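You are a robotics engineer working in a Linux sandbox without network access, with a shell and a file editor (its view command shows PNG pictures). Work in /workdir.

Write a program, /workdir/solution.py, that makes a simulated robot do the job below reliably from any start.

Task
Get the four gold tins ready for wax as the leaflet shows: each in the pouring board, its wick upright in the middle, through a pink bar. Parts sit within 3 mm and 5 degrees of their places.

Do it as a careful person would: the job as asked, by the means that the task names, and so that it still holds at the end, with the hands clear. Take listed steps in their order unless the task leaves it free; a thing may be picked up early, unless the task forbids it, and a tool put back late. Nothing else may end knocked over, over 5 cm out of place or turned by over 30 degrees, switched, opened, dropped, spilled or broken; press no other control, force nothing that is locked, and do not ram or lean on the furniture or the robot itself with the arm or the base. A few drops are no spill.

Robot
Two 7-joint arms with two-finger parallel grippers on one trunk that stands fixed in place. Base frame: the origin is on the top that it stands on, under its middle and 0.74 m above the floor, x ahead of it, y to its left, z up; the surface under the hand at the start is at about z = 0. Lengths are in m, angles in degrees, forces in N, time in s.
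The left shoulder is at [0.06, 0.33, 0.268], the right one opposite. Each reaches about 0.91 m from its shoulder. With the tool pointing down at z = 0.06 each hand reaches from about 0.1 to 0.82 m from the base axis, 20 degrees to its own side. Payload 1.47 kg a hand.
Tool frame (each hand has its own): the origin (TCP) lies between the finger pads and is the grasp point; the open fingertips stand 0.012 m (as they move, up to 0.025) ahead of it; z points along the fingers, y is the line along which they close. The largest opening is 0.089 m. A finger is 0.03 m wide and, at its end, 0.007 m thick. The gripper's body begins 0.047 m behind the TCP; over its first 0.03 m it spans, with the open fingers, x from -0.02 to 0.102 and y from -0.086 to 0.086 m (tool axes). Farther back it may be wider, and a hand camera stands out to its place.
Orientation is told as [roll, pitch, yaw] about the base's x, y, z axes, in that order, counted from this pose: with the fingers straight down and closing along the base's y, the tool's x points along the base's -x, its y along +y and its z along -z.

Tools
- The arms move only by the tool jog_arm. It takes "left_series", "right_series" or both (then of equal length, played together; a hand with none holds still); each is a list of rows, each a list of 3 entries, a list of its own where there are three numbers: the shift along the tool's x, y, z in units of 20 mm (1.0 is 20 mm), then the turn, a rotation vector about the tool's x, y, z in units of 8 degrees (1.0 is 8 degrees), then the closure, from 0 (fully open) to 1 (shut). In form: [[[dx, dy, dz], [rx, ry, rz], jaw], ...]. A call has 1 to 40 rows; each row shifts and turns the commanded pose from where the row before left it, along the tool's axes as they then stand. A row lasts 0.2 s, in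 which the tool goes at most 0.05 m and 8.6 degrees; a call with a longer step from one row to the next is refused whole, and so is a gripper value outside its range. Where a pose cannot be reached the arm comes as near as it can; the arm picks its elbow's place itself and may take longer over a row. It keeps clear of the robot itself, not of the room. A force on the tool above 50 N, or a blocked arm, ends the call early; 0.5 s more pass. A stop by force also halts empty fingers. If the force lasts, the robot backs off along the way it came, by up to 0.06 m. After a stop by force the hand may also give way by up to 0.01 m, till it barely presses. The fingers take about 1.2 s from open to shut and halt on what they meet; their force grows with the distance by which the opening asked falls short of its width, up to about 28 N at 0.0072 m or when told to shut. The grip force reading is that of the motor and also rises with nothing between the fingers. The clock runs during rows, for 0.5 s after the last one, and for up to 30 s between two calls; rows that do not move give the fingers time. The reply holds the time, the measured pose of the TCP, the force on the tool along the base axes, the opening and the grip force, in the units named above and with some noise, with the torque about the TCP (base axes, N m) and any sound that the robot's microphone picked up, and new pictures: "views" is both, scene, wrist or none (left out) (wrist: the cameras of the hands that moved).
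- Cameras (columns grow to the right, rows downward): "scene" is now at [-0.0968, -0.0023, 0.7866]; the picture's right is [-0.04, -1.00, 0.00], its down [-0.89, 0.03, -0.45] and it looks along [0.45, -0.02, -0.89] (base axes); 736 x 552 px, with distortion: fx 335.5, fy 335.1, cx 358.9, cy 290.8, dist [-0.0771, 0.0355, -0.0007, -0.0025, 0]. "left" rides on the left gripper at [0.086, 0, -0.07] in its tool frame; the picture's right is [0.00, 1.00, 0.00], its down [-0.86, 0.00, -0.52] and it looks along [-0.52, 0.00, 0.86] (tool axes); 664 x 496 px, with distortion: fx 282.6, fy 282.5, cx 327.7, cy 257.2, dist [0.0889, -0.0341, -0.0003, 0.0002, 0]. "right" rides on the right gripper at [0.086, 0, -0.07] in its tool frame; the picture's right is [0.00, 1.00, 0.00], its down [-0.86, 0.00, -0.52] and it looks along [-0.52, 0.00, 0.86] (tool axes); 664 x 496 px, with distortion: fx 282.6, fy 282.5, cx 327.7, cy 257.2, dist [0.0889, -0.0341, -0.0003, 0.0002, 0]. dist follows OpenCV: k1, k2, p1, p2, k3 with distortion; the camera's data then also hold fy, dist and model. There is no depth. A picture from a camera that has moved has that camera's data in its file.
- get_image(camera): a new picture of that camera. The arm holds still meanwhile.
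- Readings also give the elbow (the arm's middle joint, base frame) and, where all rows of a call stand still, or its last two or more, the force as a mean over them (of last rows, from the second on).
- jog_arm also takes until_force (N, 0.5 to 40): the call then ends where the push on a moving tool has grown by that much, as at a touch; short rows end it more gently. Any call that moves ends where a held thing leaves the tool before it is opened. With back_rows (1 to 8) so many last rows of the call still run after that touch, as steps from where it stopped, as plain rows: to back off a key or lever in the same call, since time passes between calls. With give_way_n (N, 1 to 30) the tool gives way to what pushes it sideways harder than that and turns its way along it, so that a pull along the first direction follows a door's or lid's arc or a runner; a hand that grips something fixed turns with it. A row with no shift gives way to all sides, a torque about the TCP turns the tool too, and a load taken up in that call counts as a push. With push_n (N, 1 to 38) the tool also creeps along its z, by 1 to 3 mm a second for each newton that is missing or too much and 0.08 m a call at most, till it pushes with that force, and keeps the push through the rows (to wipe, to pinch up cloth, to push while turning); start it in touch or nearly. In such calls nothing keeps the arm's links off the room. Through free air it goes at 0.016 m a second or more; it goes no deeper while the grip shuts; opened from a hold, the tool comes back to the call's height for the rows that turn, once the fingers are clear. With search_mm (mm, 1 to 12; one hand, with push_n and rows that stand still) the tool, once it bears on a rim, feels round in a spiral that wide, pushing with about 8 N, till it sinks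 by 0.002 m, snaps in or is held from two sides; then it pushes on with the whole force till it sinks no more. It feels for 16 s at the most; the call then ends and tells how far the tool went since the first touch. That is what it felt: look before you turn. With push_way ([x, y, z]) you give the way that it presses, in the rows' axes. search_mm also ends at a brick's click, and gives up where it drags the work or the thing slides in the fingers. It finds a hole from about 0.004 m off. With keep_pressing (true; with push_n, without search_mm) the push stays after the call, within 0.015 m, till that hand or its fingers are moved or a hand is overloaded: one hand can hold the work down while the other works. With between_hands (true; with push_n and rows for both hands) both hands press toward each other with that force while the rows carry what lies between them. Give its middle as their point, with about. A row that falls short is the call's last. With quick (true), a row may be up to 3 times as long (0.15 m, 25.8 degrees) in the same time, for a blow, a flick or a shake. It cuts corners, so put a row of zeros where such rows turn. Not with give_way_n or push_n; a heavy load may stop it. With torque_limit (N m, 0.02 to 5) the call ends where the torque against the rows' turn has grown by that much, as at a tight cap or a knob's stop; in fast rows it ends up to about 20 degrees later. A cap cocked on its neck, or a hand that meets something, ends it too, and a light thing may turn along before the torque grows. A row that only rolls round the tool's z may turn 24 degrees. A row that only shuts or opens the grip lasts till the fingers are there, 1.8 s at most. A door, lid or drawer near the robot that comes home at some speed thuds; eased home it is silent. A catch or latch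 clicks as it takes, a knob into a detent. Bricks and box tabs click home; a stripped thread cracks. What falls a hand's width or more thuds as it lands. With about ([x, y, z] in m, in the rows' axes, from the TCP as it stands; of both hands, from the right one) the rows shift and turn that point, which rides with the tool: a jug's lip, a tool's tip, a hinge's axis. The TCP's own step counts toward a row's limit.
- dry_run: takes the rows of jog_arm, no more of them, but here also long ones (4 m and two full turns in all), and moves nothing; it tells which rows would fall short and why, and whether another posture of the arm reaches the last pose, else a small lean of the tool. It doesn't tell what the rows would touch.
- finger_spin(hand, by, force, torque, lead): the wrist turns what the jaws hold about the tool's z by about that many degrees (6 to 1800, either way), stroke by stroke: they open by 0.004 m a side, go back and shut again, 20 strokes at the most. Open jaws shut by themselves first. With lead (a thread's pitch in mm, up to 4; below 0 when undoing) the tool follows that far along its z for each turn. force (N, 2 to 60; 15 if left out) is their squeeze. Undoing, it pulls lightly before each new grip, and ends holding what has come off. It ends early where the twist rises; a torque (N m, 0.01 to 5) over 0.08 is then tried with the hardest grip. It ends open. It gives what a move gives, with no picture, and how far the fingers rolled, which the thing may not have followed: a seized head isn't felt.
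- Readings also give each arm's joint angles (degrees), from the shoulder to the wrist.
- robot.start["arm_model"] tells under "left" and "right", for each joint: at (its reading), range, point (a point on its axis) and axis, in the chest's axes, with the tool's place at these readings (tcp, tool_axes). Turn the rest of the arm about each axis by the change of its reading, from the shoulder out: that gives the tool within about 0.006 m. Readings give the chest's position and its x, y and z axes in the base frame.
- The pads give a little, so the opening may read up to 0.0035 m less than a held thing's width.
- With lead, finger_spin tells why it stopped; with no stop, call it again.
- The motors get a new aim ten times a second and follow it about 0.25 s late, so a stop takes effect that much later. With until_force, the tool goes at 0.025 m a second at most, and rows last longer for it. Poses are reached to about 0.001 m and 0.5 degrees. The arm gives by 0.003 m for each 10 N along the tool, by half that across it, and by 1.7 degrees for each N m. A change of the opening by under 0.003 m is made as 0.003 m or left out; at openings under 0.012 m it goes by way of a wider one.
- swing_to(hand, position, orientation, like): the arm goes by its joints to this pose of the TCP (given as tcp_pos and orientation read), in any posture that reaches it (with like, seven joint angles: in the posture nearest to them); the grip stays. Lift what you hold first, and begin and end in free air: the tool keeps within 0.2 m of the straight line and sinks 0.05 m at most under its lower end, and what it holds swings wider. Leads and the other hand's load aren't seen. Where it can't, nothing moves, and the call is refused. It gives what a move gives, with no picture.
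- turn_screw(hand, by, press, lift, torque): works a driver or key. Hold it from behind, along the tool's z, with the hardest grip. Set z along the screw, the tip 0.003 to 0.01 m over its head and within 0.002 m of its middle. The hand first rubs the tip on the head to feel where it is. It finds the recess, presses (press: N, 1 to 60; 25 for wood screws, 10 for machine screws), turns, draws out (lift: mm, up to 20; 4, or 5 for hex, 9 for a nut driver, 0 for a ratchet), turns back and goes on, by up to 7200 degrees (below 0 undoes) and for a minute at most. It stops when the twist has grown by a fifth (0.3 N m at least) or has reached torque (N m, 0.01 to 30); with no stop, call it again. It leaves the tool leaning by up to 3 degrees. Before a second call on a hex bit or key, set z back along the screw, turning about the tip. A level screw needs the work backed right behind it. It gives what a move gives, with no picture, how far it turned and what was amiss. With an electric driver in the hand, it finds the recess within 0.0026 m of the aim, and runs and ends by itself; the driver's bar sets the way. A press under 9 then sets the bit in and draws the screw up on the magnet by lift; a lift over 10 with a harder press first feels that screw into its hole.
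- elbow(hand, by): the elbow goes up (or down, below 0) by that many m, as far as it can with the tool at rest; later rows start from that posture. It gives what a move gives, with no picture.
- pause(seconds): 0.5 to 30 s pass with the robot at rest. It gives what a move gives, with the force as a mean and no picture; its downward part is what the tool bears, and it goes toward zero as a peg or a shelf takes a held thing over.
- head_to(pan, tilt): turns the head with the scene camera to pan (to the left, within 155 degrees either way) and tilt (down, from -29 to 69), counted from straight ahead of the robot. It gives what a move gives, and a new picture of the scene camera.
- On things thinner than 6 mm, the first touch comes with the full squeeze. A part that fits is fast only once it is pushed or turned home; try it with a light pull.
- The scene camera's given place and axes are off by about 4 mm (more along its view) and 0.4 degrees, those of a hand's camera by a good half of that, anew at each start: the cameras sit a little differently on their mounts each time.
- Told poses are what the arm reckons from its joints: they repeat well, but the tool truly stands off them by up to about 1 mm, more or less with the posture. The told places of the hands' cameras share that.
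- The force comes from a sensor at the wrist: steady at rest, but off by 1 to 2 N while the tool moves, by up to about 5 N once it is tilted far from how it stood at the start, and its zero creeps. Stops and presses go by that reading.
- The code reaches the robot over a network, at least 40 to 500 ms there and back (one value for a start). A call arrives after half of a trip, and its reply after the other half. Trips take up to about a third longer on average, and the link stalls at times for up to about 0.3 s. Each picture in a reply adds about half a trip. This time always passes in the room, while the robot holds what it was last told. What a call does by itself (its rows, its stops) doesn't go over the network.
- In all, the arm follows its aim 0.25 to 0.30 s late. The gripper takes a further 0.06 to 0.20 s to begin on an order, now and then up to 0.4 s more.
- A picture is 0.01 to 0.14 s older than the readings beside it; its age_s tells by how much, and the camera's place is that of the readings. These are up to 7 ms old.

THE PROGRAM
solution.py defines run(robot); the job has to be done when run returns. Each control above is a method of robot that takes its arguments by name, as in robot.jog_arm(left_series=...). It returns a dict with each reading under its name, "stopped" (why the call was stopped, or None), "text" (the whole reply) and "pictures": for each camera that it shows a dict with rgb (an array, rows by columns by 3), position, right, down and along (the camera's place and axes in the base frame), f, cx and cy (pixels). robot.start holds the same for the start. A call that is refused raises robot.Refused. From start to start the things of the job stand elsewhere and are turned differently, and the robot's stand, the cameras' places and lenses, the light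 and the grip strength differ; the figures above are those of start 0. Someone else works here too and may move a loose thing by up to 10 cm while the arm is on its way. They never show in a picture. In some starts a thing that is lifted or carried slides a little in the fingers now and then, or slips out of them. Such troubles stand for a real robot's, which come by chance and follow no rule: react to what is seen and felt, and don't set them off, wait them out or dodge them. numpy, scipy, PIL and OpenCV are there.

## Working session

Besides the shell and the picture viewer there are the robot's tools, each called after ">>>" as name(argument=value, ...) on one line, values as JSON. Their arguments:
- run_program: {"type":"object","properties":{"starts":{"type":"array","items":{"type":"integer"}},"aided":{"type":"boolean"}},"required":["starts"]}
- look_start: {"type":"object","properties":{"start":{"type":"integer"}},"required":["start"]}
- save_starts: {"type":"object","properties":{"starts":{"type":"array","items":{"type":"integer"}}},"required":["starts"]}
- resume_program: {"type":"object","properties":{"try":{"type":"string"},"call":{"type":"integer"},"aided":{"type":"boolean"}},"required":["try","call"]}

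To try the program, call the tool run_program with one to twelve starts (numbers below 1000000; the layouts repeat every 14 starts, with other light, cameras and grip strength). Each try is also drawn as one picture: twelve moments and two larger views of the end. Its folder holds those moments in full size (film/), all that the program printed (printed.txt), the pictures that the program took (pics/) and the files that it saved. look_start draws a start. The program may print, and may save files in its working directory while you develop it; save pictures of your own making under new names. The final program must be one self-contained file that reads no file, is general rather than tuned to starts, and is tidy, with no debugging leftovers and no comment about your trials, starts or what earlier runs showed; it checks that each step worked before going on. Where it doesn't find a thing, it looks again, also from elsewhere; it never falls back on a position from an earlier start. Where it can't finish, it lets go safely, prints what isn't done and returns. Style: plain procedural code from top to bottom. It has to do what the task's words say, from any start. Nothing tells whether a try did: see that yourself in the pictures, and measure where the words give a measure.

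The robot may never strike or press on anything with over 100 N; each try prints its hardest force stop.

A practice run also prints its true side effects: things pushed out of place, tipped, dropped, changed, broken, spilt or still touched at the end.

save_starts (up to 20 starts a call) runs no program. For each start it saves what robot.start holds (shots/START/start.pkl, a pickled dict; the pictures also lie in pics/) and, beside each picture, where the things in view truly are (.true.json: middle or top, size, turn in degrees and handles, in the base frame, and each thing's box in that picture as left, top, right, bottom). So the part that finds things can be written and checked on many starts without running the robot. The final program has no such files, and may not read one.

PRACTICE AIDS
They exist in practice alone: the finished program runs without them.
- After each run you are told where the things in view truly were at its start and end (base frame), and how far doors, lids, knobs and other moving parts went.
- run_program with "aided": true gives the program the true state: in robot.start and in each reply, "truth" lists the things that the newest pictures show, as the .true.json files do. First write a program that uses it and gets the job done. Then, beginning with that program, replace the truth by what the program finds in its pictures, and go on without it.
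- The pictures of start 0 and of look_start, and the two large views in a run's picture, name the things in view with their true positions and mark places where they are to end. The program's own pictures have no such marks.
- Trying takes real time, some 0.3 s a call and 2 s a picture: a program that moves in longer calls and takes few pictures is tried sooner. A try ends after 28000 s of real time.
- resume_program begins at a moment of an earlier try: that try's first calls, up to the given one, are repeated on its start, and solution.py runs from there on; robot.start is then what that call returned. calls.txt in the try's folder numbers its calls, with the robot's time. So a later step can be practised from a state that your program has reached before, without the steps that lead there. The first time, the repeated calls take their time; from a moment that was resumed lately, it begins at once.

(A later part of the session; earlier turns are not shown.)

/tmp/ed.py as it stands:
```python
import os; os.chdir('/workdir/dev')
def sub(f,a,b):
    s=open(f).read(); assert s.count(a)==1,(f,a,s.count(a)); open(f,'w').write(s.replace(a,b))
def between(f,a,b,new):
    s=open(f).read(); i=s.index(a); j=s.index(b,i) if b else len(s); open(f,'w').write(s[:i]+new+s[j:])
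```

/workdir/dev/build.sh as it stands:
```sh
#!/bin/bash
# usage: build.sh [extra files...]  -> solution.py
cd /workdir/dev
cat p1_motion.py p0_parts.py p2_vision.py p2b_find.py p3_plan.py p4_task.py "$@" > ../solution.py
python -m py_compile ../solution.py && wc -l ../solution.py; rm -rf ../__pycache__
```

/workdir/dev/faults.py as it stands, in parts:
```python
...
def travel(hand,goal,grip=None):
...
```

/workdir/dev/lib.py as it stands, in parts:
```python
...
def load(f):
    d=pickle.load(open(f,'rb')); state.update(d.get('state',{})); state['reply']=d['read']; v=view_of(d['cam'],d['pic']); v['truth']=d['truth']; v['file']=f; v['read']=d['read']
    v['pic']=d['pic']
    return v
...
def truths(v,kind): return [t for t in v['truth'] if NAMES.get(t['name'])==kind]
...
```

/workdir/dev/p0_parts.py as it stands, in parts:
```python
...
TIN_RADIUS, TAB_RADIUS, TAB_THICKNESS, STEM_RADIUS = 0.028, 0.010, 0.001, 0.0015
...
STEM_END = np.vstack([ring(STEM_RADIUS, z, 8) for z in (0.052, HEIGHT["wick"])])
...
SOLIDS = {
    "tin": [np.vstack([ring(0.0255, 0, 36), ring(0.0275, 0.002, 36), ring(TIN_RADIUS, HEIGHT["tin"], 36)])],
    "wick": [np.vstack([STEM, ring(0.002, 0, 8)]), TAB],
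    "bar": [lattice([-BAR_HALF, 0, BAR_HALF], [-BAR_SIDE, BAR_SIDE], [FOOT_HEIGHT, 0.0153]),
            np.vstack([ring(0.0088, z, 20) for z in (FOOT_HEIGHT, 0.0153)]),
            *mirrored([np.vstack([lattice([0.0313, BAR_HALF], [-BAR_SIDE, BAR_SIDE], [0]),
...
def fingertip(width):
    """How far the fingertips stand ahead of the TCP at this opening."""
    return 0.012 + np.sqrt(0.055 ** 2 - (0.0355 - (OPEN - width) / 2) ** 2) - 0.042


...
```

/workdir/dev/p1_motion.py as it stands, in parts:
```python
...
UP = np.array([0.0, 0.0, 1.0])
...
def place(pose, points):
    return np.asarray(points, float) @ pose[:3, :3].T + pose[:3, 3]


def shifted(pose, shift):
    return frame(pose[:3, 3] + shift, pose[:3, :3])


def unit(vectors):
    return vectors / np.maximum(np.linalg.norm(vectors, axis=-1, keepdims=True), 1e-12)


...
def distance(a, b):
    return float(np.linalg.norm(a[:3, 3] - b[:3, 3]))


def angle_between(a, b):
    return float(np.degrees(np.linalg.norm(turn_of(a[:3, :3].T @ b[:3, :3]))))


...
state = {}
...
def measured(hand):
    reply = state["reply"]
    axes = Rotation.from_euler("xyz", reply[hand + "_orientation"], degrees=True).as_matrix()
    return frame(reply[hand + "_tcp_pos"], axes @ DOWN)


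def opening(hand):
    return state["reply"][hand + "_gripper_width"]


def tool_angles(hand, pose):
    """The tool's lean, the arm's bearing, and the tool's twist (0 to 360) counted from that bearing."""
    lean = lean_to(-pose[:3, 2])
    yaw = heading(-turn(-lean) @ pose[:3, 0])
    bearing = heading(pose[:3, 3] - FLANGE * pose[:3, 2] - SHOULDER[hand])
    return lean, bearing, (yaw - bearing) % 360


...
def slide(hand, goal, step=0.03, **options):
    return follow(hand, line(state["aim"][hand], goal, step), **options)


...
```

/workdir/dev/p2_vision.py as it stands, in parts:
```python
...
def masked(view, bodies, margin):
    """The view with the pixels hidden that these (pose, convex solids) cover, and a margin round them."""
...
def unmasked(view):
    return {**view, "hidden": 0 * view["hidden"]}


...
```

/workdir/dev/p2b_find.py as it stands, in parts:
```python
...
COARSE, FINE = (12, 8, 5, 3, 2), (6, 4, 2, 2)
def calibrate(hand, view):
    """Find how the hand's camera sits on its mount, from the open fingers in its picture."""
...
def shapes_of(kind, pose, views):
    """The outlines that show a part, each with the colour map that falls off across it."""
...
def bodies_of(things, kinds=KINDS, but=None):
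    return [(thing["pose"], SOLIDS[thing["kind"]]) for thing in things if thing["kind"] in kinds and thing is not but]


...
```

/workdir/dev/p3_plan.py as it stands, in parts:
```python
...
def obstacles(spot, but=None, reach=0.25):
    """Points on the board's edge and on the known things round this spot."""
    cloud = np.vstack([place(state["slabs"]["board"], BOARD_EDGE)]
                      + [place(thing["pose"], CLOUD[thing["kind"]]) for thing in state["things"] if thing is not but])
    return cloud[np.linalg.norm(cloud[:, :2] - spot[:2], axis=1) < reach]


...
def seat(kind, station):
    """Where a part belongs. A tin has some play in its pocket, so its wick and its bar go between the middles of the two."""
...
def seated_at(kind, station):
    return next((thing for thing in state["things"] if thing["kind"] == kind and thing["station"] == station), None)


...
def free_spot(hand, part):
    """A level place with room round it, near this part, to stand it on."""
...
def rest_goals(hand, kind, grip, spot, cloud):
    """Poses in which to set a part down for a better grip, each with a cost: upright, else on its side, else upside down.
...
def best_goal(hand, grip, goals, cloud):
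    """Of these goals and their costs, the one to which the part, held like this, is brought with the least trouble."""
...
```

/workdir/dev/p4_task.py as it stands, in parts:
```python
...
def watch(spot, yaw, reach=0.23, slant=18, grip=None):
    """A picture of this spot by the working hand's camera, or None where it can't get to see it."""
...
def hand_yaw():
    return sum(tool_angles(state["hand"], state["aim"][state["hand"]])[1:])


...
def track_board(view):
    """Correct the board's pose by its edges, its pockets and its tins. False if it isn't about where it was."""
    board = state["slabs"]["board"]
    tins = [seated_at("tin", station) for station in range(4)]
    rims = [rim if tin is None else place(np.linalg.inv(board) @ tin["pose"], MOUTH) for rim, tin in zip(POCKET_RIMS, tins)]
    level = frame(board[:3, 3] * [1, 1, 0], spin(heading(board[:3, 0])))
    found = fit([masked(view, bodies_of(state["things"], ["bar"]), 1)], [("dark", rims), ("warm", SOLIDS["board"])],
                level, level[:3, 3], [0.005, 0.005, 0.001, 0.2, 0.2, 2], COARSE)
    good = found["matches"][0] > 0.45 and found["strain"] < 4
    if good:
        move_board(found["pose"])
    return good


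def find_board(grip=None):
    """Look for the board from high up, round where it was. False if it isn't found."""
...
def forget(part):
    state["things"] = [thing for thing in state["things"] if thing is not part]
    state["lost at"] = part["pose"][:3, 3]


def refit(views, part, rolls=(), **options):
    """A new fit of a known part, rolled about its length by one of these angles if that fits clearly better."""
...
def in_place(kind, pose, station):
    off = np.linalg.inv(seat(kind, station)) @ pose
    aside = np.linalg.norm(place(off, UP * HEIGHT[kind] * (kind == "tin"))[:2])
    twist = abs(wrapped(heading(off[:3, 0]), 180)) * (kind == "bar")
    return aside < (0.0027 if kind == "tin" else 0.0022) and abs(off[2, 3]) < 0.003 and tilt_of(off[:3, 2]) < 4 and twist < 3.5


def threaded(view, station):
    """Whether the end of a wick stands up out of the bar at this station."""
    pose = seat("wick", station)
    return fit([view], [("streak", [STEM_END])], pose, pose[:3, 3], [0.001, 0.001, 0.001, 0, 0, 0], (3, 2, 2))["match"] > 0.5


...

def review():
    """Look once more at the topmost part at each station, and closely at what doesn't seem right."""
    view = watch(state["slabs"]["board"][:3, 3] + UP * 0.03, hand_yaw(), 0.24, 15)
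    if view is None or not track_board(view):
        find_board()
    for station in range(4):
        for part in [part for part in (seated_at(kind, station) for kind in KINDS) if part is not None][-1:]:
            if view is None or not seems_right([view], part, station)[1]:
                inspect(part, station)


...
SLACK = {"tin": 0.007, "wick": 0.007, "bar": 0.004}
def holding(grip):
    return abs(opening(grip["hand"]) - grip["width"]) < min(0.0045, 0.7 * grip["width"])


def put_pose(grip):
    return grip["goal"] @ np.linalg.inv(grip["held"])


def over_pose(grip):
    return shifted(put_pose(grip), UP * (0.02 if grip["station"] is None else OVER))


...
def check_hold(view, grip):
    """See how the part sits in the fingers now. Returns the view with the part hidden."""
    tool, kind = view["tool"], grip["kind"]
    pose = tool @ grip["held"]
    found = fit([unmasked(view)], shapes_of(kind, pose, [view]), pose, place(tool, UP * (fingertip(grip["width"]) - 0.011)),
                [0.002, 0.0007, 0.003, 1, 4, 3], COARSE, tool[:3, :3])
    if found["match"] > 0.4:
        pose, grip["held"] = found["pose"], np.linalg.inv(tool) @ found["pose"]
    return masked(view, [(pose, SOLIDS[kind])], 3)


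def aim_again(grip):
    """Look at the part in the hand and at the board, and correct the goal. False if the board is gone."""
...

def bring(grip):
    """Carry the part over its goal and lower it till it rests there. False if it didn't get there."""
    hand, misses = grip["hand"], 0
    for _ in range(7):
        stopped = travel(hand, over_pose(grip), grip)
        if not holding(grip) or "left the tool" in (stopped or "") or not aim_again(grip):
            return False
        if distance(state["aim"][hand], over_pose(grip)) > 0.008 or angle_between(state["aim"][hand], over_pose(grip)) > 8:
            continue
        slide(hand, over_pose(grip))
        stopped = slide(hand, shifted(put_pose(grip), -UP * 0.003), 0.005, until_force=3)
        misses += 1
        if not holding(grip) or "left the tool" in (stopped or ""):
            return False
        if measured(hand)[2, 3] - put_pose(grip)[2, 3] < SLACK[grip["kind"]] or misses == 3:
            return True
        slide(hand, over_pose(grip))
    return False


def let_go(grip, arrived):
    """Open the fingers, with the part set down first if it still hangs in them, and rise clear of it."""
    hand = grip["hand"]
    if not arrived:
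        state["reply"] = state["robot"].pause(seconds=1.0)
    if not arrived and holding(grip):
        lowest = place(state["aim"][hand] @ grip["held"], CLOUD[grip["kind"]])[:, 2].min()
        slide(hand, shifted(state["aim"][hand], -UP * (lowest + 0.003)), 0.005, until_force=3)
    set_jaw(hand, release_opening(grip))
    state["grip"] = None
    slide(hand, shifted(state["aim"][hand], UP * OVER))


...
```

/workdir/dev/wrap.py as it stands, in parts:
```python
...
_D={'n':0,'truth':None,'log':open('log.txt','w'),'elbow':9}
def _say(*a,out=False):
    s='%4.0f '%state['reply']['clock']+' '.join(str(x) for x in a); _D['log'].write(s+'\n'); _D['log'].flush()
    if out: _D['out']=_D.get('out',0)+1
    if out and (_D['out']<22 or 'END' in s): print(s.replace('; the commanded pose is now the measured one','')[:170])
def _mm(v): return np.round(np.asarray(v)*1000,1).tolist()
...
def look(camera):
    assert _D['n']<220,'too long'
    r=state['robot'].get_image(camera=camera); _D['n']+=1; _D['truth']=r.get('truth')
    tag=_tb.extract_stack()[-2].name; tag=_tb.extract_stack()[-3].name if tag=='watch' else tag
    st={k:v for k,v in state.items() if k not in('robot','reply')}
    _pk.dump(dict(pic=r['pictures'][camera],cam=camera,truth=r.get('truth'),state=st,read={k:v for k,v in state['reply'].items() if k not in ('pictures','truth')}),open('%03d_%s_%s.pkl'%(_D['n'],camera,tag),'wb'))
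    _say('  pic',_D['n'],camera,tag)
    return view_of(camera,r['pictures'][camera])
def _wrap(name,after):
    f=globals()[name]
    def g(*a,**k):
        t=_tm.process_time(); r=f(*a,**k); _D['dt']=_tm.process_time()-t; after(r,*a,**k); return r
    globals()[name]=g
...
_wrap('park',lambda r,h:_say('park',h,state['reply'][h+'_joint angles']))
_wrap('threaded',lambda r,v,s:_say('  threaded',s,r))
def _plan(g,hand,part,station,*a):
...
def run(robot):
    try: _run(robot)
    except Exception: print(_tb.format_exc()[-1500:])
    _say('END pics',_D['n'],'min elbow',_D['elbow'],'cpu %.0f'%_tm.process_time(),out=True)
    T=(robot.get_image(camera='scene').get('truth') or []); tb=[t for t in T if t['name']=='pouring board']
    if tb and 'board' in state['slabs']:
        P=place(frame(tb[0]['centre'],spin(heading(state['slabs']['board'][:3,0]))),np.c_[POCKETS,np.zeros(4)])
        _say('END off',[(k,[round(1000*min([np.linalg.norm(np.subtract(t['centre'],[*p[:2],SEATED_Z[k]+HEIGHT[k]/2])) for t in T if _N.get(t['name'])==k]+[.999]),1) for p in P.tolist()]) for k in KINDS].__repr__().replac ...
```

```bash
cd /workdir/dev; cat > /tmp/e.py <<'E'
exec(open('/tmp/ed.py').read())
f='p4_task.py'
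sub(f,'''    found = fit([masked(view, bodies_of(state["things"], ["bar"]), 1)], [("dark", rims), ("warm", SOLIDS["board"])],
                level, level[:3, 3], [0.005, 0.005, 0.001, 0.2, 0.2, 2], COARSE)
''','''    steepness = unit((view["pose"] - board)[:3, 3])[2]
    found = fit([masked(view, bodies_of(state["things"], ["bar"]), 1)], [("dark", rims), ("warm", SOLIDS["board"])],
                level, level[:3, 3], [0.005, 0.005, 0.001 * steepness ** 3, 0.2, 0.2, 2], COARSE)
''')
between(f,'def threaded(','def review(','''def wick_stands(view, station):
    """Whether the end of a wick stands up over the middle of this station."""
    pose = seat("wick", station)
    return fit([view], [("streak", [STEM_END])], pose, pose[:3, 3], [0.001, 0.001, 0.001, 0, 0, 0], (3, 2, 2))["match"] > 0.5


def seems_right(views, part, station):
    """A new fit of a part that should be at this station, and whether it is there as it should be."""
    found = refit(views, part, play=[0.005, 0.005, 0.003, 2.5, 2.5, 6])
    found["bare"] = part["kind"] != "tin" and not any(wick_stands(view, station) for view in views)
    return found, found["good"] and in_place(part["kind"], found["pose"], station) and not found["bare"]


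def inspect(part, station):
    """Look whether a part is in its seat, from a second side if it doesn't seem so. What isn't seen is struck off."""
    views, yaw, wick = [], hand_yaw(), part if part["kind"] == "wick" else seated_at("wick", station)
    part["station"], found = None, {"good": False, "bare": False}
    for turned in (0, 90 if (yaw - tool_angles(state["hand"], state["aim"][state["hand"]])[1]) < 180 else -90):
        view = watch(seat(part["kind"], station)[:3, 3], yaw + turned, *((0.18, 26) if part["kind"] == "bar" else (0.21, 18)))
        if view is not None and (track_board(view) or find_board()):
            views.append(view)
            found, right = seems_right(views, part, station)
            if right:
                part["station"] = station
                break
    if found["bare"] and wick is not None:
        forget(wick)
    if found["good"]:
        part["pose"] = found["pose"]
    else:
        forget(part)


''')
sub(f,'''    return abs(opening(grip["hand"]) - grip["width"]) < min(0.0045, 0.7 * grip["width"])
''','''    """Whether the jaws stand at the part's width. A wick's tab is too thin to tell from nothing."""
    slack = min(0.0045, 0.7 * grip["width"]) if grip["width"] > TAB_THICKNESS else 0.003
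    return abs(opening(grip["hand"]) - grip["width"]) < slack
''')
sub(f,'''    found = fit([unmasked(view)], shapes_of(kind, pose, [view]), pose, place(tool, UP * (fingertip(grip["width"]) - 0.011)),
                [0.002, 0.0007, 0.003, 1, 4, 3], COARSE, tool[:3, :3])
    if found["match"] > 0.4:
''','''    found = fit([view if kind == "wick" else unmasked(view)], shapes_of(kind, pose, [view]), pose,
                place(tool, UP * (fingertip(grip["width"]) - 0.011)), [0.002, 0.0007, 0.003, 1, 4, 3], COARSE, tool[:3, :3])
    if found["match"] > 0.4 and found["seen"] > 0.2:
''')
between(f,'def bring(','def let_go','''def set_aside(grip):
    """Aim for a free spot in place of the seat, if there is one that the part can be put on as it is held."""
    hand = grip["hand"]
    spot = free_spot(hand, {"pose": grip["goal"]})
    cloud, state["regrips"] = obstacles(spot), {}
    cost, goal = best_goal(hand, grip, rest_goals(hand, grip["kind"], grip, spot, cloud), cloud)
    if np.isfinite(cost):
        grip.update(goal=goal, station=None)


def bring(grip):
    """Carry the part over its goal and lower it till it rests there. False if it didn't get there.

    A part that stops short of its seat twice is set aside."""
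    hand, misses = grip["hand"], 0
    for _ in range(9):
        stopped = travel(hand, over_pose(grip), grip)
        if not holding(grip) or "left the tool" in (stopped or "") or not aim_again(grip):
            return False
        if distance(state["aim"][hand], over_pose(grip)) > 0.008 or angle_between(state["aim"][hand], over_pose(grip)) > 8:
            continue
        slide(hand, over_pose(grip))
        stopped = slide(hand, shifted(put_pose(grip), -UP * 0.003), 0.005, until_force=3)
        misses += 1
        if not holding(grip) or "left the tool" in (stopped or ""):
            return False
        if measured(hand)[2, 3] - put_pose(grip)[2, 3] < SLACK[grip["kind"]] or misses == 4:
            return True
        slide(hand, over_pose(grip))
        if misses == 2:
            set_aside(grip)
    return False


''')
s=open('wrap.py').read().replace("_wrap('threaded'","_wrap('set_aside',lambda r,g:_say('SET ASIDE',g['kind'],g['station'],_mm(g['goal'][:3,3]),out=True))\n_wrap('wick_stands'").replace("assert _D['n']<220,'too long'","if _D['n']>=240: raise SystemExit('too long')").replace("except Exception: print","except BaseException: print"); open('wrap.py','w').write(s)
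E
python /tmp/e.py; cat > /tmp/t9.py <<'E'
exec(open('/workdir/dev/lib.py').read())
R=[]
for f in [f for p in ('015','016','017') for k in ('aim_again','survey','review') for f in sorted(glob.glob('/workdir/runs/%s_*/*t_%s.pkl'%(p,k)))]:
    v=load(f); g=state['grip']; t=truths(v,'board')
    if 'survey' in f: calibrate(v['file'].split('_')[-2],v)
    if g: v=check_hold(v,g)
    F=fit; out=[]
    def fit(*a,**k): r=F(*a,**k); out.append(r); return r
    ok=track_board(v); fit=F
    if t: R.append([ok,np.linalg.norm(state['slabs']['board'][:2,3]-t[0]['centre'][:2])*1000,out[0]['strain'],out[0]['matches'][0]])
    if not ok or R[-1][1]>2 or R[-1][2]>3: print(f,R[-1])
print(len(R),np.percentile(np.array(R,float),[0,10,50,90,99,100],axis=0))
E
python /tmp/t9.py; ./build.sh wrap.py
```

```text
/workdir/runs/016_start42/033_left_aim_again.pkl [np.True_, np.float64(2.710621676426626), np.float64(0.5898865063753699), np.float64(0.7007504645177053)]
/workdir/runs/016_start42/040_left_aim_again.pkl [np.False_, np.float64(0.5123751007113305), np.float64(0.0), np.float64(0.0)]
/workdir/runs/016_start42/110_right_aim_again.pkl [np.False_, np.float64(0.30661356566384956), np.float64(0.0), np.float64(0.0)]
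/workdir/runs/017_start46/134_right_aim_again.pkl [np.True_, np.float64(2.1076406599842548), np.float64(0.450804057361448), np.float64(0.8590869264074209)]
/workdir/runs/017_start46/149_right_aim_again.pkl [np.False_, np.float64(0.6928417090556805), np.float64(0.0), np.float64(0.0)]
/workdir/runs/017_start47/038_right_aim_again.pkl [np.False_, np.float64(0.6827029337359408), np.float64(0.13103365086970037), np.float64(0.0)]
/workdir/runs/017_start47/068_right_aim_again.pkl [np.False_, np.float64(0.4185368454814785), np.float64(0.16782384366446346), np.float64(0.2862398609089904)]
/workdir/runs/017_start48/216_right_aim_again.pkl [np.False_, np.float64(0.6394095129331037), np.float64(0.0), np.float64(0.0)]
302 [[0.   0.09 0.   0.  ]
 [1.   0.31 0.28 0.86]
 [1.   0.64 0.65 0.93]
 [1.   1.19 1.25 0.96]
 [1.   1.85 1.95 0.97]
 [1.   2.71 2.45 0.99]]
1550 ../solution.py
```

>>> resume_program(try="017_start48", call=180, aided=true)

```text
start 48: the program ran to its end; ended at 837 s after 360 calls; force stops 0; side effects: none; picture: runs/018_start48/film.png
truly, at the start (base frame, m): pouring board middle [0.335, -0.08, 0.011], turned -87.0 degrees; gold tin middle [0.274, 0.41, 0.027], turned 145.0 degrees; waxed wick middle [0.246, -0.253, 0.043], turned -90.0 degrees; gold tin middle [0.406, 0.396, 0.027], turned 126.0 degrees; waxed wick middle [0.302, -0.253, 0.043], turned -90.0 degrees; wick bar middle [0.295, -0.322, 0.014], turned -67.0 degrees; gold tin middle [0.266, 0.307, 0.027], turned -106.0 degrees; waxed wick middle [0.358, -0.253, 0.043], turned -90.0 degrees; wick bar middle [0.358, -0.35, 0.014], turned -90.0 degrees; gold tin middle [0.388, 0.266, 0.027], turned 138.0 degrees; waxed wick middle [0.414, -0.253, 0.043], turned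 -90.0 degrees; wick bar middle [0.369, -0.48, 0.008], turned -42.0 degrees; wick leaflet middle [0.596, -0.035, 0.133], turned -90.0 degrees; wick board middle [0.33, -0.315, 0.003], turned -90.0 degrees; kraft card bundle middle [0.65, -0.41, 0.017], turned -88.0 degrees
truly, at the end (base frame, m): pouring board middle [0.335, -0.08, 0.011], turned -87.0 degrees; gold tin middle [0.285, -0.035, 0.033], turned 77.0 degrees; waxed wick middle [0.384, -0.125, 0.053], turned -76.0 degrees; wick bar middle [0.385, -0.125, 0.056], turned -86.0 degrees; gold tin middle [0.38, -0.03, 0.033], turned 68.0 degrees; waxed wick middle [0.379, -0.03, 0.053], turned -45.0 degrees; wick bar middle [0.38, -0.029, 0.056], turned -86.0 degrees; gold tin middle [0.291, -0.131, 0.033], turned -151.0 degrees; waxed wick middle [0.29, -0.132, 0.053], turned -53.0 degrees; wick bar middle [0.284, -0.035, 0.056], turned -86.0 degrees; gold tin middle [0.385, -0.125, 0.033], turned 86.0 degrees; waxed wick middle [0.285, -0.035, 0.053], turned -139.0 degrees; wick bar middle [0.289, -0.131, 0.056], turned -87.0 degrees
 289   board False at [344.9, -68.1, 11.0] tilt 0.0 err [9.9, 11.9, 0.0] truetilt 0 dyaw 0.3
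 428 SEARCH 9 -> 12 pics 12 29 wick None at [444.6, -156.0, 6.2] tilt 95.9 err [-0.4, 1.0, 0.2] truetilt 97
 428 MOVE right wick [379.4, -29.4, 58.9] tilt 0 -> None cost 0 w 3 lean 0/0
 477 SEARCH 11 -> 12 pics 34 36 wick None at [243.0, -549.8, 37.0] tilt 0.4 err [0.0, 0.2, 0.0] truetilt 0
 477 MOVE right wick [284.8, -35.4, 55.5] tilt 0 -> None cost 1 w 3 lean 0/0
 518 SEARCH 11 -> 12 pics 41 43 wick None at [340.5, -269.7, 43.3] tilt 0.3 err [-0.5, 0.3, 0.3] truetilt 0
 531 take tin False 0.0775 pic 44
 541 SEARCH 11 -> 12 pics 46 48 tin 0 at [379.5, -29.7, 32.7] tilt 0.6 err [-0.5, 0.3, -0.3] truetilt 0
 551   stop left fell short [-3.1, -0.3, 2.8] [0.2, -0.5, -0.2]
 552 MOVE right wick [444.6, -156.0, 6.2] tilt 96 -> None cost 63 w 1 lean 6/0
 592 SEARCH 11 -> 12 pics 54 56 wick None at [297.8, -271.0, 20.7] tilt 80.1 err [-0.2, -1.0, 0.7] truetilt 83
 592 MOVE right wick [297.8, -271.0, 20.7] tilt 80 -> None cost 24 w 3 lean 30/50
 635 SEARCH 11 -> 12 pics 61 63 wick None at [299.8, -269.6, 43.8] tilt 0.4 err [-0.2, 0.4, 0.8] truetilt 0
 836 END pics 97 min elbow 0.2669 cpu 82
 836 END off [('tin', [(0.9), (0.9), (0.9), (1.0)]), ('wick', [(1.4), (1.0), (1.9), (1.2)]), ('bar', [(0.3), (0.3), (0.9), (1.1)])]
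```

```bash
cd /workdir/dev; cat > /tmp/mode.py <<'E'
FAULTS={'tin':(0.25,1,(0.2,0.9)),'wick':(0.3,1,(0.2,0.9),45),'bar':(0.3,1,(0.2,0.9))}
_aa=aim_again
def aim_again(grip):
    r=_aa(grip); k=grip['kind']; seen=_D.setdefault('missed',{})
    if r and grip['station'] is not None and k!='wick' and seen.setdefault(k,id(grip))==id(grip) and not _D.get('done'+k):
        grip['goal']=shifted(grip['goal'],[0.006,0.002,0])
    if grip['station'] is None: _D['done'+k]=1
    _D.setdefault('keep',[]).append(grip)
    return r
E
./build.sh wrap.py faults.py /tmp/mode.py
```

```text
1582 ../solution.py
```

>>> run_program(starts=[49,50,51,52], aided=true)

```text
start 49: the program ran to its end; ended at 795 s after 418 calls; force stops 0; side effects: none; picture: runs/019_start49/film.png
truly, at the start (base frame, m): pouring board middle [0.284, -0.101, 0.011], turned -71.0 degrees; gold tin middle [0.181, 0.37, 0.026], turned 33.0 degrees; waxed wick middle [0.196, -0.303, 0.043], turned -90.0 degrees; wick bar middle [0.18, -0.371, 0.011], turned -10.0 degrees; gold tin middle [0.364, 0.369, 0.027], turned 7.0 degrees; waxed wick middle [0.252, -0.303, 0.043], turned -90.0 degrees; wick bar middle [0.252, -0.4, 0.014], turned -90.0 degrees; gold tin middle [0.254, 0.242, 0.027], turned -77.0 degrees; waxed wick middle [0.308, -0.303, 0.043], turned -90.0 degrees; wick bar middle [0.308, -0.4, 0.014], turned -90.0 degrees; gold tin middle [0.355, 0.28, 0.027], turned 94.0 degrees; waxed wick middle [0.364, -0.303, 0.043], turned -90.0 degrees; wick bar middle [0.414, -0.419, 0.011], turned 33.0 degrees; wick leaflet middle [0.561, -0.07, 0.133], turned -90.0 degrees
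truly, at the end (base frame, m): pouring board middle [0.284, -0.101, 0.011], turned -71.0 degrees; gold tin middle [0.222, -0.071, 0.033], turned -92.0 degrees; waxed wick middle [0.256, -0.161, 0.053], turned -58.0 degrees; wick bar middle [0.256, -0.162, 0.056], turned -70.0 degrees; gold tin middle [0.314, -0.041, 0.033], turned -111.0 degrees; waxed wick middle [0.314, -0.041, 0.053], turned -50.0 degrees; wick bar middle [0.345, -0.13, 0.056], turned -70.0 degrees; gold tin middle [0.345, -0.13, 0.033], turned -126.0 degrees; waxed wick middle [0.346, -0.13, 0.053], turned -24.0 degrees; wick bar middle [0.315, -0.04, 0.056], turned -71.0 degrees; gold tin middle [0.255, -0.161, 0.033], turned 39.0 degrees; waxed wick middle [0.223, -0.071, 0.053], turned -45.0 degrees; wick bar middle [0.224, -0.07, 0.056], turned 110.0 degrees; wick board middle [0.28, -0.365, 0.003], turned -90.0 degrees
 104 SET ASIDE tin None [300.0, 130.0, 0.0]
 135 SEARCH 11 -> 12 pics 16 18 tin None at [299.8, 129.6, 20.9] tilt 0.3 err [0.8, -0.4, -0.1] truetilt 0
 221 INJECT tin [319.8, 16.5, 49.5]
 246 SEARCH 11 -> 12 pics 30 32 tin None at [310.4, 29.2, 33.4] tilt 42.5 err [0.4, 0.2, 0.4] truetilt 42
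 330   stop left fell short [1.4, -0.6, 3.7] [0.0, 0.2, -0.4]
 352   stop right fell short [-0.6, -0.1, 0.7] [-0.4, 0.5, -0.8]
 352 INJECT wick [344.2, -130.4, 86.8]
 382 SEARCH 11 -> 12 pics 45 47 wick None at [361.6, -120.5, 49.6] tilt 41.0 err [-0.4, 0.5, -0.4] truetilt 41
 398 take wick False 0.022 pic 49
 409 take wick False 0.022 pic 51
 409 MOVE right wick [361.5, -120.2, 49.7] tilt 41 -> 2 cost 19 w 3 lean 10/51
 533 MOVE right bar [179.8, -370.9, 10.1] tilt 5 -> 0 cost 20 w 17 lean 30/35
 567 SET ASIDE bar None [320.0, -550.0, 0.0]
 604 SEARCH 11 -> 12 pics 75 77 bar None at [319.5, -550.9, 7.5] tilt 4.2 err [-0.5, -0.9, -0.5] truetilt 0 dyaw 0.5
 656 INJECT bar [304.5, -249.8, 65.6]
 684 SEARCH 11 -> 12 pics 85 87 bar None at [305.5, -237.1, 8.0] tilt 2.5 err [0.5, -0.1, -0.0] truetilt 0 dyaw -0.5
 790   stop right fell short [-1.3, -1.8, -3.4] [0.0, 0.3, -0.2]
 794 END pics 100 min elbow 0.241 cpu 50
 794 END off [('tin', [(1.8), (1.2), (0.4), (1.4)]), ('wick', [(1.9), (1.3), (0.8), (1.8)]), ('bar', [(2.2), (2.6), (0.5), (1.0)])]

start 50: the program ran to its end; ended at 729 s after 492 calls; force stops 0; side effects: ct wick3 broken; picture: runs/019_start50/film.png
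truly, at the start (base frame, m): pouring board middle [0.341, -0.097, 0.011], turned -83.0 degrees; gold tin middle [0.261, 0.402, 0.027], turned -59.0 degrees; waxed wick middle [0.246, -0.253, 0.043], turned -90.0 degrees; wick bar middle [0.169, -0.295, 0.008], turned -71.0 degrees; gold tin middle [0.376, 0.369, 0.027], turned -90.0 degrees; waxed wick middle [0.302, -0.253, 0.043], turned -90.0 degrees; wick bar middle [0.302, -0.35, 0.014], turned -90.0 degrees; gold tin middle [0.269, 0.254, 0.027], turned 113.0 degrees; waxed wick middle [0.358, -0.253, 0.043], turned -90.0 degrees; wick bar middle [0.365, -0.304, 0.014], turned -164.0 degrees; gold tin middle [0.383, 0.266, 0.027], turned -133.0 degrees; waxed wick middle [0.414, -0.253, 0.043], turned -90.0 degrees; wick bar middle [0.449, -0.327, 0.011], turned -54.0 degrees; wick leaflet middle [0.6, -0.063, 0.133], turned -90.0 degrees; wick board middle [0.33, -0.315, 0.003], turned -90.0 degrees; kraft card bundle middle [0.65, -0.41, 0.017], turned -88.0 degrees
truly, at the end (base frame, m): pouring board middle [0.341, -0.097, 0.011], turned -83.0 degrees; gold tin middle [0.287, -0.055, 0.033], turned -165.0 degrees; waxed wick middle [0.395, -0.14, 0.053], turned -83.0 degrees; wick bar middle [0.396, -0.139, 0.056], turned -83.0 degrees; gold tin middle [0.383, -0.043, 0.033], turned -144.0 degrees; waxed wick middle [0.384, -0.043, 0.053], turned -59.0 degrees; wick bar middle [0.289, -0.055, 0.056], turned -83.0 degrees; gold tin middle [0.395, -0.139, 0.033], turned 68.0 degrees; waxed wick middle [0.299, -0.15, 0.053], turned 46.0 degrees; wick bar middle [0.299, -0.15, 0.056], turned 96.0 degrees; gold tin middle [0.299, -0.15, 0.033], turned 174.0 degrees; waxed wick middle [0.288, -0.056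, 0.053], turned -55.0 degrees; wick bar middle [0.385, -0.042, 0.056], turned 97.0 degrees
  81 SET ASIDE tin None [300.0, 130.0, 0.0]
 107 SEARCH 11 -> 12 pics 16 18 tin None at [299.9, 127.9, 22.3] tilt 0.3 err [-0.1, -0.1, 1.3] truetilt 0
 195 INJECT tin [270.2, 254.1, 22.5]
 216 SEARCH 11 -> 12 pics 34 36 tin None at [262.5, 203.5, 22.0] tilt 0.1 err [-0.5, 0.5, 1.0] truetilt 0
 263 INJECT wick [417.9, -72.9, 93.0]
 286 SEARCH 11 -> 12 pics 45 47 wick None at [444.7, -46.6, 16.0] tilt 114.5 err [0.7, -0.6, 0.0] truetilt 115
 286 MOVE right wick [444.7, -46.6, 16.0] tilt 114 -> None cost 58 w 3 lean 10/34
 332 SEARCH 11 -> 12 pics 52 54 wick None at [320.1, -529.5, 5.8] tilt 95.9 err [-0.9, 0.5, -0.2] truetilt 97
 403 MOVE right wick [320.1, -529.5, 5.8] tilt 96 -> None cost 19 w 3 lean 38/58
 420 take wick False 0.0216 pic 68
 420 MOVE right wick [318.5, -530.8, 5.3] tilt 95 -> None cost 19 w 3 lean 20/60
 433 take wick False 0.0223 pic 70
 433 MOVE right wick [319.9, -531.9, 4.3] tilt 95 -> None cost 20 w 3 lean 38/57
 444 take wick False 0.0223 pic 72
 444 MOVE right wick [317.5, -533.8, 4.4] tilt 95 -> None cost 48 w 3 lean 0/5
 466 take wick False 0.0223 pic 75
 466 MOVE right wick [321.3, -530.9, 3.8] tilt 95 -> None cost 20 w 3 lean 52/28
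 510 SEARCH 11 -> 12 pics 80 82 wick None at [258.7, -550.8, 36.2] tilt 0.1 err [-0.3, -0.8, -0.8] truetilt 0
 561 SET ASIDE bar None [280.0, -510.0, 0.0]
 592 SEARCH 11 -> 12 pics 94 96 bar None at [280.3, -510.2, 7.3] tilt 0.4 err [-0.7, 0.8, -0.7] truetilt 0 dyaw -0.1
 608 INJECT bar [394.0, -85.9, 109.7]
 729 END pics 119 min elbow 0.3979 cpu 82
 729 END off [('tin', [(0.6), (0.6), (0.6), (0.5)]), ('wick', [(1.4), (1.1), (1.4), (0.7)]), ('bar', [(2.7), (1.5), (1.6), (0.5)])]

start 51: the program ran to its end; ended at 730 s after 482 calls; force stops 0; side effects: none; picture: runs/019_start51/film.png
truly, at the start (base frame, m): pouring board middle [0.326, -0.084, 0.011], turned -93.0 degrees; gold tin middle [0.263, 0.412, 0.027], turned -148.0 degrees; waxed wick middle [0.246, -0.253, 0.043], turned -90.0 degrees; wick bar middle [0.195, -0.299, 0.008], turned -76.0 degrees; gold tin middle [0.428, 0.348, 0.026], turned -81.0 degrees; waxed wick middle [0.302, -0.253, 0.043], turned -90.0 degrees; wick bar middle [0.302, -0.35, 0.014], turned -90.0 degrees; gold tin middle [0.268, 0.232, 0.026], turned -161.0 degrees; waxed wick middle [0.358, -0.253, 0.043], turned -90.0 degrees; wick bar middle [0.358, -0.35, 0.014], turned -90.0 degrees; gold tin middle [0.399, 0.245, 0.027], turned -3.0 degrees; waxed wick middle [0.414, -0.253, 0.043], turned -90.0 degrees; wick bar middle [0.437, -0.437, 0.011], turned 88.0 degrees; wick leaflet middle [0.598, -0.072, 0.133], turned -84.0 degrees; kraft card bundle middle [0.65, -0.41, 0.017], turned -88.0 degrees; wick board middle [0.33, -0.315, 0.003], turned -90.0 degrees
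truly, at the end (base frame, m): pouring board middle [0.326, -0.084, 0.011], turned -93.0 degrees; gold tin middle [0.281, -0.032, 0.033], turned 135.0 degrees; waxed wick middle [0.281, -0.033, 0.053], turned -63.0 degrees; wick bar middle [0.277, -0.129, 0.056], turned -93.0 degrees; gold tin middle [0.377, -0.038, 0.033], turned -142.0 degrees; waxed wick middle [0.371, -0.134, 0.053], turned -70.0 degrees; wick bar middle [0.377, -0.038, 0.056], turned -93.0 degrees; gold tin middle [0.371, -0.134, 0.033], turned 178.0 degrees; waxed wick middle [0.376, -0.038, 0.053], turned -65.0 degrees; wick bar middle [0.281, -0.033, 0.056], turned -93.0 degrees; gold tin middle [0.277, -0.129, 0.033], turned -48.0 degrees; waxed wick middle [0.277, -0.128, 0.053], turned -57.0 degrees; wick bar middle [0.372, -0.134, 0.056], turned 87.0 degrees
  87 SET ASIDE tin None [300.0, 130.0, 0.0]
 113 SEARCH 11 -> 12 pics 16 18 tin None at [300.1, 130.3, 22.0] tilt 0.1 err [-0.9, 1.3, 1.0] truetilt 0
 238 INJECT wick [390.8, -82.5, 94.7]
 262 SEARCH 11 -> 12 pics 39 41 wick None at [385.6, -88.2, 58.5] tilt 0.1 err [-0.4, -0.2, -0.5] truetilt 0
 368 INJECT bar [304.2, -141.5, 106.9]
 390 SEARCH 11 -> 12 pics 63 65 bar None at [335.5, -136.7, 29.6] tilt 177.3 err [0.5, 0.3, -0.4] truetilt 180 dyaw -0.2
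 390 MOVE right bar [335.5, -136.7, 29.6] tilt 177 -> None cost 76 w 71 lean 20/58
 411 take bar False 0.0888 pic 67
 411 MOVE right bar [335.1, -136.7, 29.8] tilt 178 -> None cost 84 w 71 lean 20/57
 422 take bar False 0.0888 pic 69
 422 MOVE right bar [335.1, -136.8, 29.8] tilt 178 -> None cost 85 w 71 lean 0/2
 440 take bar False 0.0888 pic 71
 440 MOVE right bar [335.8, -136.7, 30.4] tilt 178 -> None cost 91 w 71 lean 0/2
 451 take bar False 0.0888 pic 73
 451 MOVE right bar [336.2, -136.6, 30.5] tilt 178 -> None cost 93 w 71 lean 10/8
 502 SEARCH 11 -> 12 pics 79 81 bar None at [298.9, -530.4, 7.1] tilt 179.3
 577 MOVE right bar [298.9, -530.4, 7.1] tilt 179 -> None cost 68 w 71 lean 45/29
 624 SEARCH 11 -> 12 pics 98 100 bar None at [298.1, -531.6, 8.8] tilt 95.0 err [0.1, 0.4, -0.2] truetilt 90 dyaw -0.2
 624 MOVE right bar [298.1, -531.6, 8.8] tilt 95 -> None cost 22 w 71 lean 52/28
 656 inspect wick 3 False known at [275.2, -130.7, 52.5] tilt 0.1 err [0.2, 0.3, -0.5] truetilt 0 pic 106
 667 SEARCH 11 -> 12 pics 107 109 bar None at [297.1, -472.6, 7.8] tilt 1.8 err [0.1, 0.4, -0.2] truetilt 0 dyaw 0.2
 730 END pics 120 min elbow 0.281 cpu 84
 730 END off [('tin', [(0.8), (1.7), (0.6), (1.5)]), ('wick', [(0.8), (1.0), (0.8), (2.1)]), ('bar', [(0.8), (0.8), (0.7), (1.5)])]

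start 52: the program ran to its end; ended at 884 s after 555 calls; force stops 0; side effects: none; picture: runs/019_start52/film.png
truly, at the start (base frame, m): pouring board middle [0.34, -0.154, 0.011], turned -112.0 degrees; gold tin middle [0.254, 0.322, 0.026], turned 35.0 degrees; waxed wick middle [0.253, -0.354, 0.043], turned -95.0 degrees; wick bar middle [0.212, -0.417, 0.011], turned -22.0 degrees; gold tin middle [0.374, 0.273, 0.027], turned -88.0 degrees; waxed wick middle [0.309, -0.358, 0.043], turned -95.0 degrees; wick bar middle [0.301, -0.455, 0.014], turned -95.0 degrees; gold tin middle [0.259, 0.226, 0.027], turned 58.0 degrees; waxed wick middle [0.364, -0.363, 0.043], turned -95.0 degrees; wick bar middle [0.356, -0.46, 0.014], turned -95.0 degrees; gold tin middle [0.432, 0.168, 0.026], turned 49.0 degrees; waxed wick middle [0.42, -0.368, 0.043], turned -95.0 degrees; wick bar middle [0.428, -0.47, 0.011], turned -35.0 degrees; wick board middle [0.331, -0.423, 0.003], turned -95.0 degrees; wick leaflet middle [0.595, -0.157, 0.133], turned -92.0 degrees; kraft card bundle middle [0.65, -0.51, 0.017], turned -88.0 degrees
truly, at the end (base frame, m): pouring board middle [0.34, -0.154, 0.011], turned -112.0 degrees; gold tin middle [0.314, -0.092, 0.033], turned -28.0 degrees; waxed wick middle [0.314, -0.091, 0.053], turned -40.0 degrees; wick bar middle [0.368, -0.216, 0.056], turned -112.0 degrees; gold tin middle [0.278, -0.179, 0.033], turned -146.0 degrees; waxed wick middle [0.402, -0.128, 0.053], turned -56.0 degrees; wick bar middle [0.403, -0.127, 0.056], turned -112.0 degrees; gold tin middle [0.403, -0.127, 0.033], turned 20.0 degrees; waxed wick middle [0.367, -0.216, 0.053], turned -73.0 degrees; wick bar middle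 [0.314, -0.091, 0.056], turned -112.0 degrees; gold tin middle [0.367, -0.216, 0.033], turned 9.0 degrees; waxed wick middle [0.277, -0.18, 0.053], turned 32.0 degrees; wick bar middle [0.277, -0.18, 0.056], turned 68.0 degrees; wick board middle [0.331, -0.422, 0.003], turned -95.0 degrees
  62 take tin False 0.078 pic 10
  80 SEARCH 11 -> 12 pics 12 14 tin None at [434.0, 168.4, 25.6] tilt 11.4 err [2.0, 0.4, -0.4] truetilt 13
 110 SET ASIDE tin None [360.0, 70.0, 0.0]
 135 SEARCH 11 -> 12 pics 21 23 tin None at [360.0, 69.2, 21.1] tilt 1.0 err [-0.0, 0.2, 0.1] truetilt 0
 177   stop left stopped in row 19 (left hand): the held thing left the tool [-38.7, 94.9, -31.7] [-0.5, 0.9, 0.4]
 177 bring tin False [-38.7, 94.9, 26.3] 0.0483
 196 SEARCH 11 -> 12 pics 31 33 tin None at [367.6, 10.0, 21.7] tilt 1.4 err [0.6, -1.0, 0.7] truetilt 0
 341 SET ASIDE wick None [340.0, 50.0, 0.0]
 369 SEARCH 11 -> 12 pics 59 61 wick None at [362.8, 35.2, 36.7] tilt 0.1 err [0.8, -0.8, -0.3] truetilt 0
 436 INJECT wick [428.3, -305.0, 60.6]
 453   stop right fell short [10.9, 63.8, -8.3] [0.4, -0.3, 0.0]
 472 SEARCH 11 -> 12 pics 73 75 wick None at [463.0, -316.6, 12.8] tilt 84.8 err [-0.0, -0.6, -0.2] truetilt 85
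 472 MOVE right wick [463.0, -316.6, 12.8] tilt 85 -> None cost 54 w 3 lean 20/15
 518 SEARCH 11 -> 12 pics 80 82 wick None at [360.6, 50.3, 5.8] tilt 96.5 err [1.6, -0.7, -0.2] truetilt 97
 518 MOVE right wick [360.6, 50.3, 5.8] tilt 97 -> None cost 18 w 3 lean 60/37
 562 SEARCH 11 -> 12 pics 87 89 wick None at [360.0, 50.5, 36.4] tilt 0.4 err [1.0, -0.5, -0.6] truetilt 0
 592 MOVE right bar [211.8, -416.9, 11.0] tilt 5 -> 0 cost 19 w 71 lean 38/39
 613 INJECT bar [396.2, -217.8, 107.2]
 634 SEARCH 11 -> 12 pics 98 100 bar None at [461.8, -209.5, 6.1] tilt 179.3 err [0.8, -0.5, -1.9] truetilt 180 dyaw -0.6
 634 MOVE right bar [461.8, -209.5, 6.1] tilt 179 -> None cost 105 w 71 lean 0/1
 680 SEARCH 11 -> 12 pics 105 107 bar None at [299.7, 49.5, 7.7] tilt 178.9 err [0.7, -0.5, -0.3] truetilt 180 dyaw -0.1
 883 END pics 138 min elbow 0.269 cpu 83
 883 END off [('tin', [(0.7), (0.7), (0.8), (1.5)]), ('wick', [(0.8), (0.8), (0.9), (0.8)]), ('bar', [(0.8), (0.7), (1.7), (0.7)])]
```

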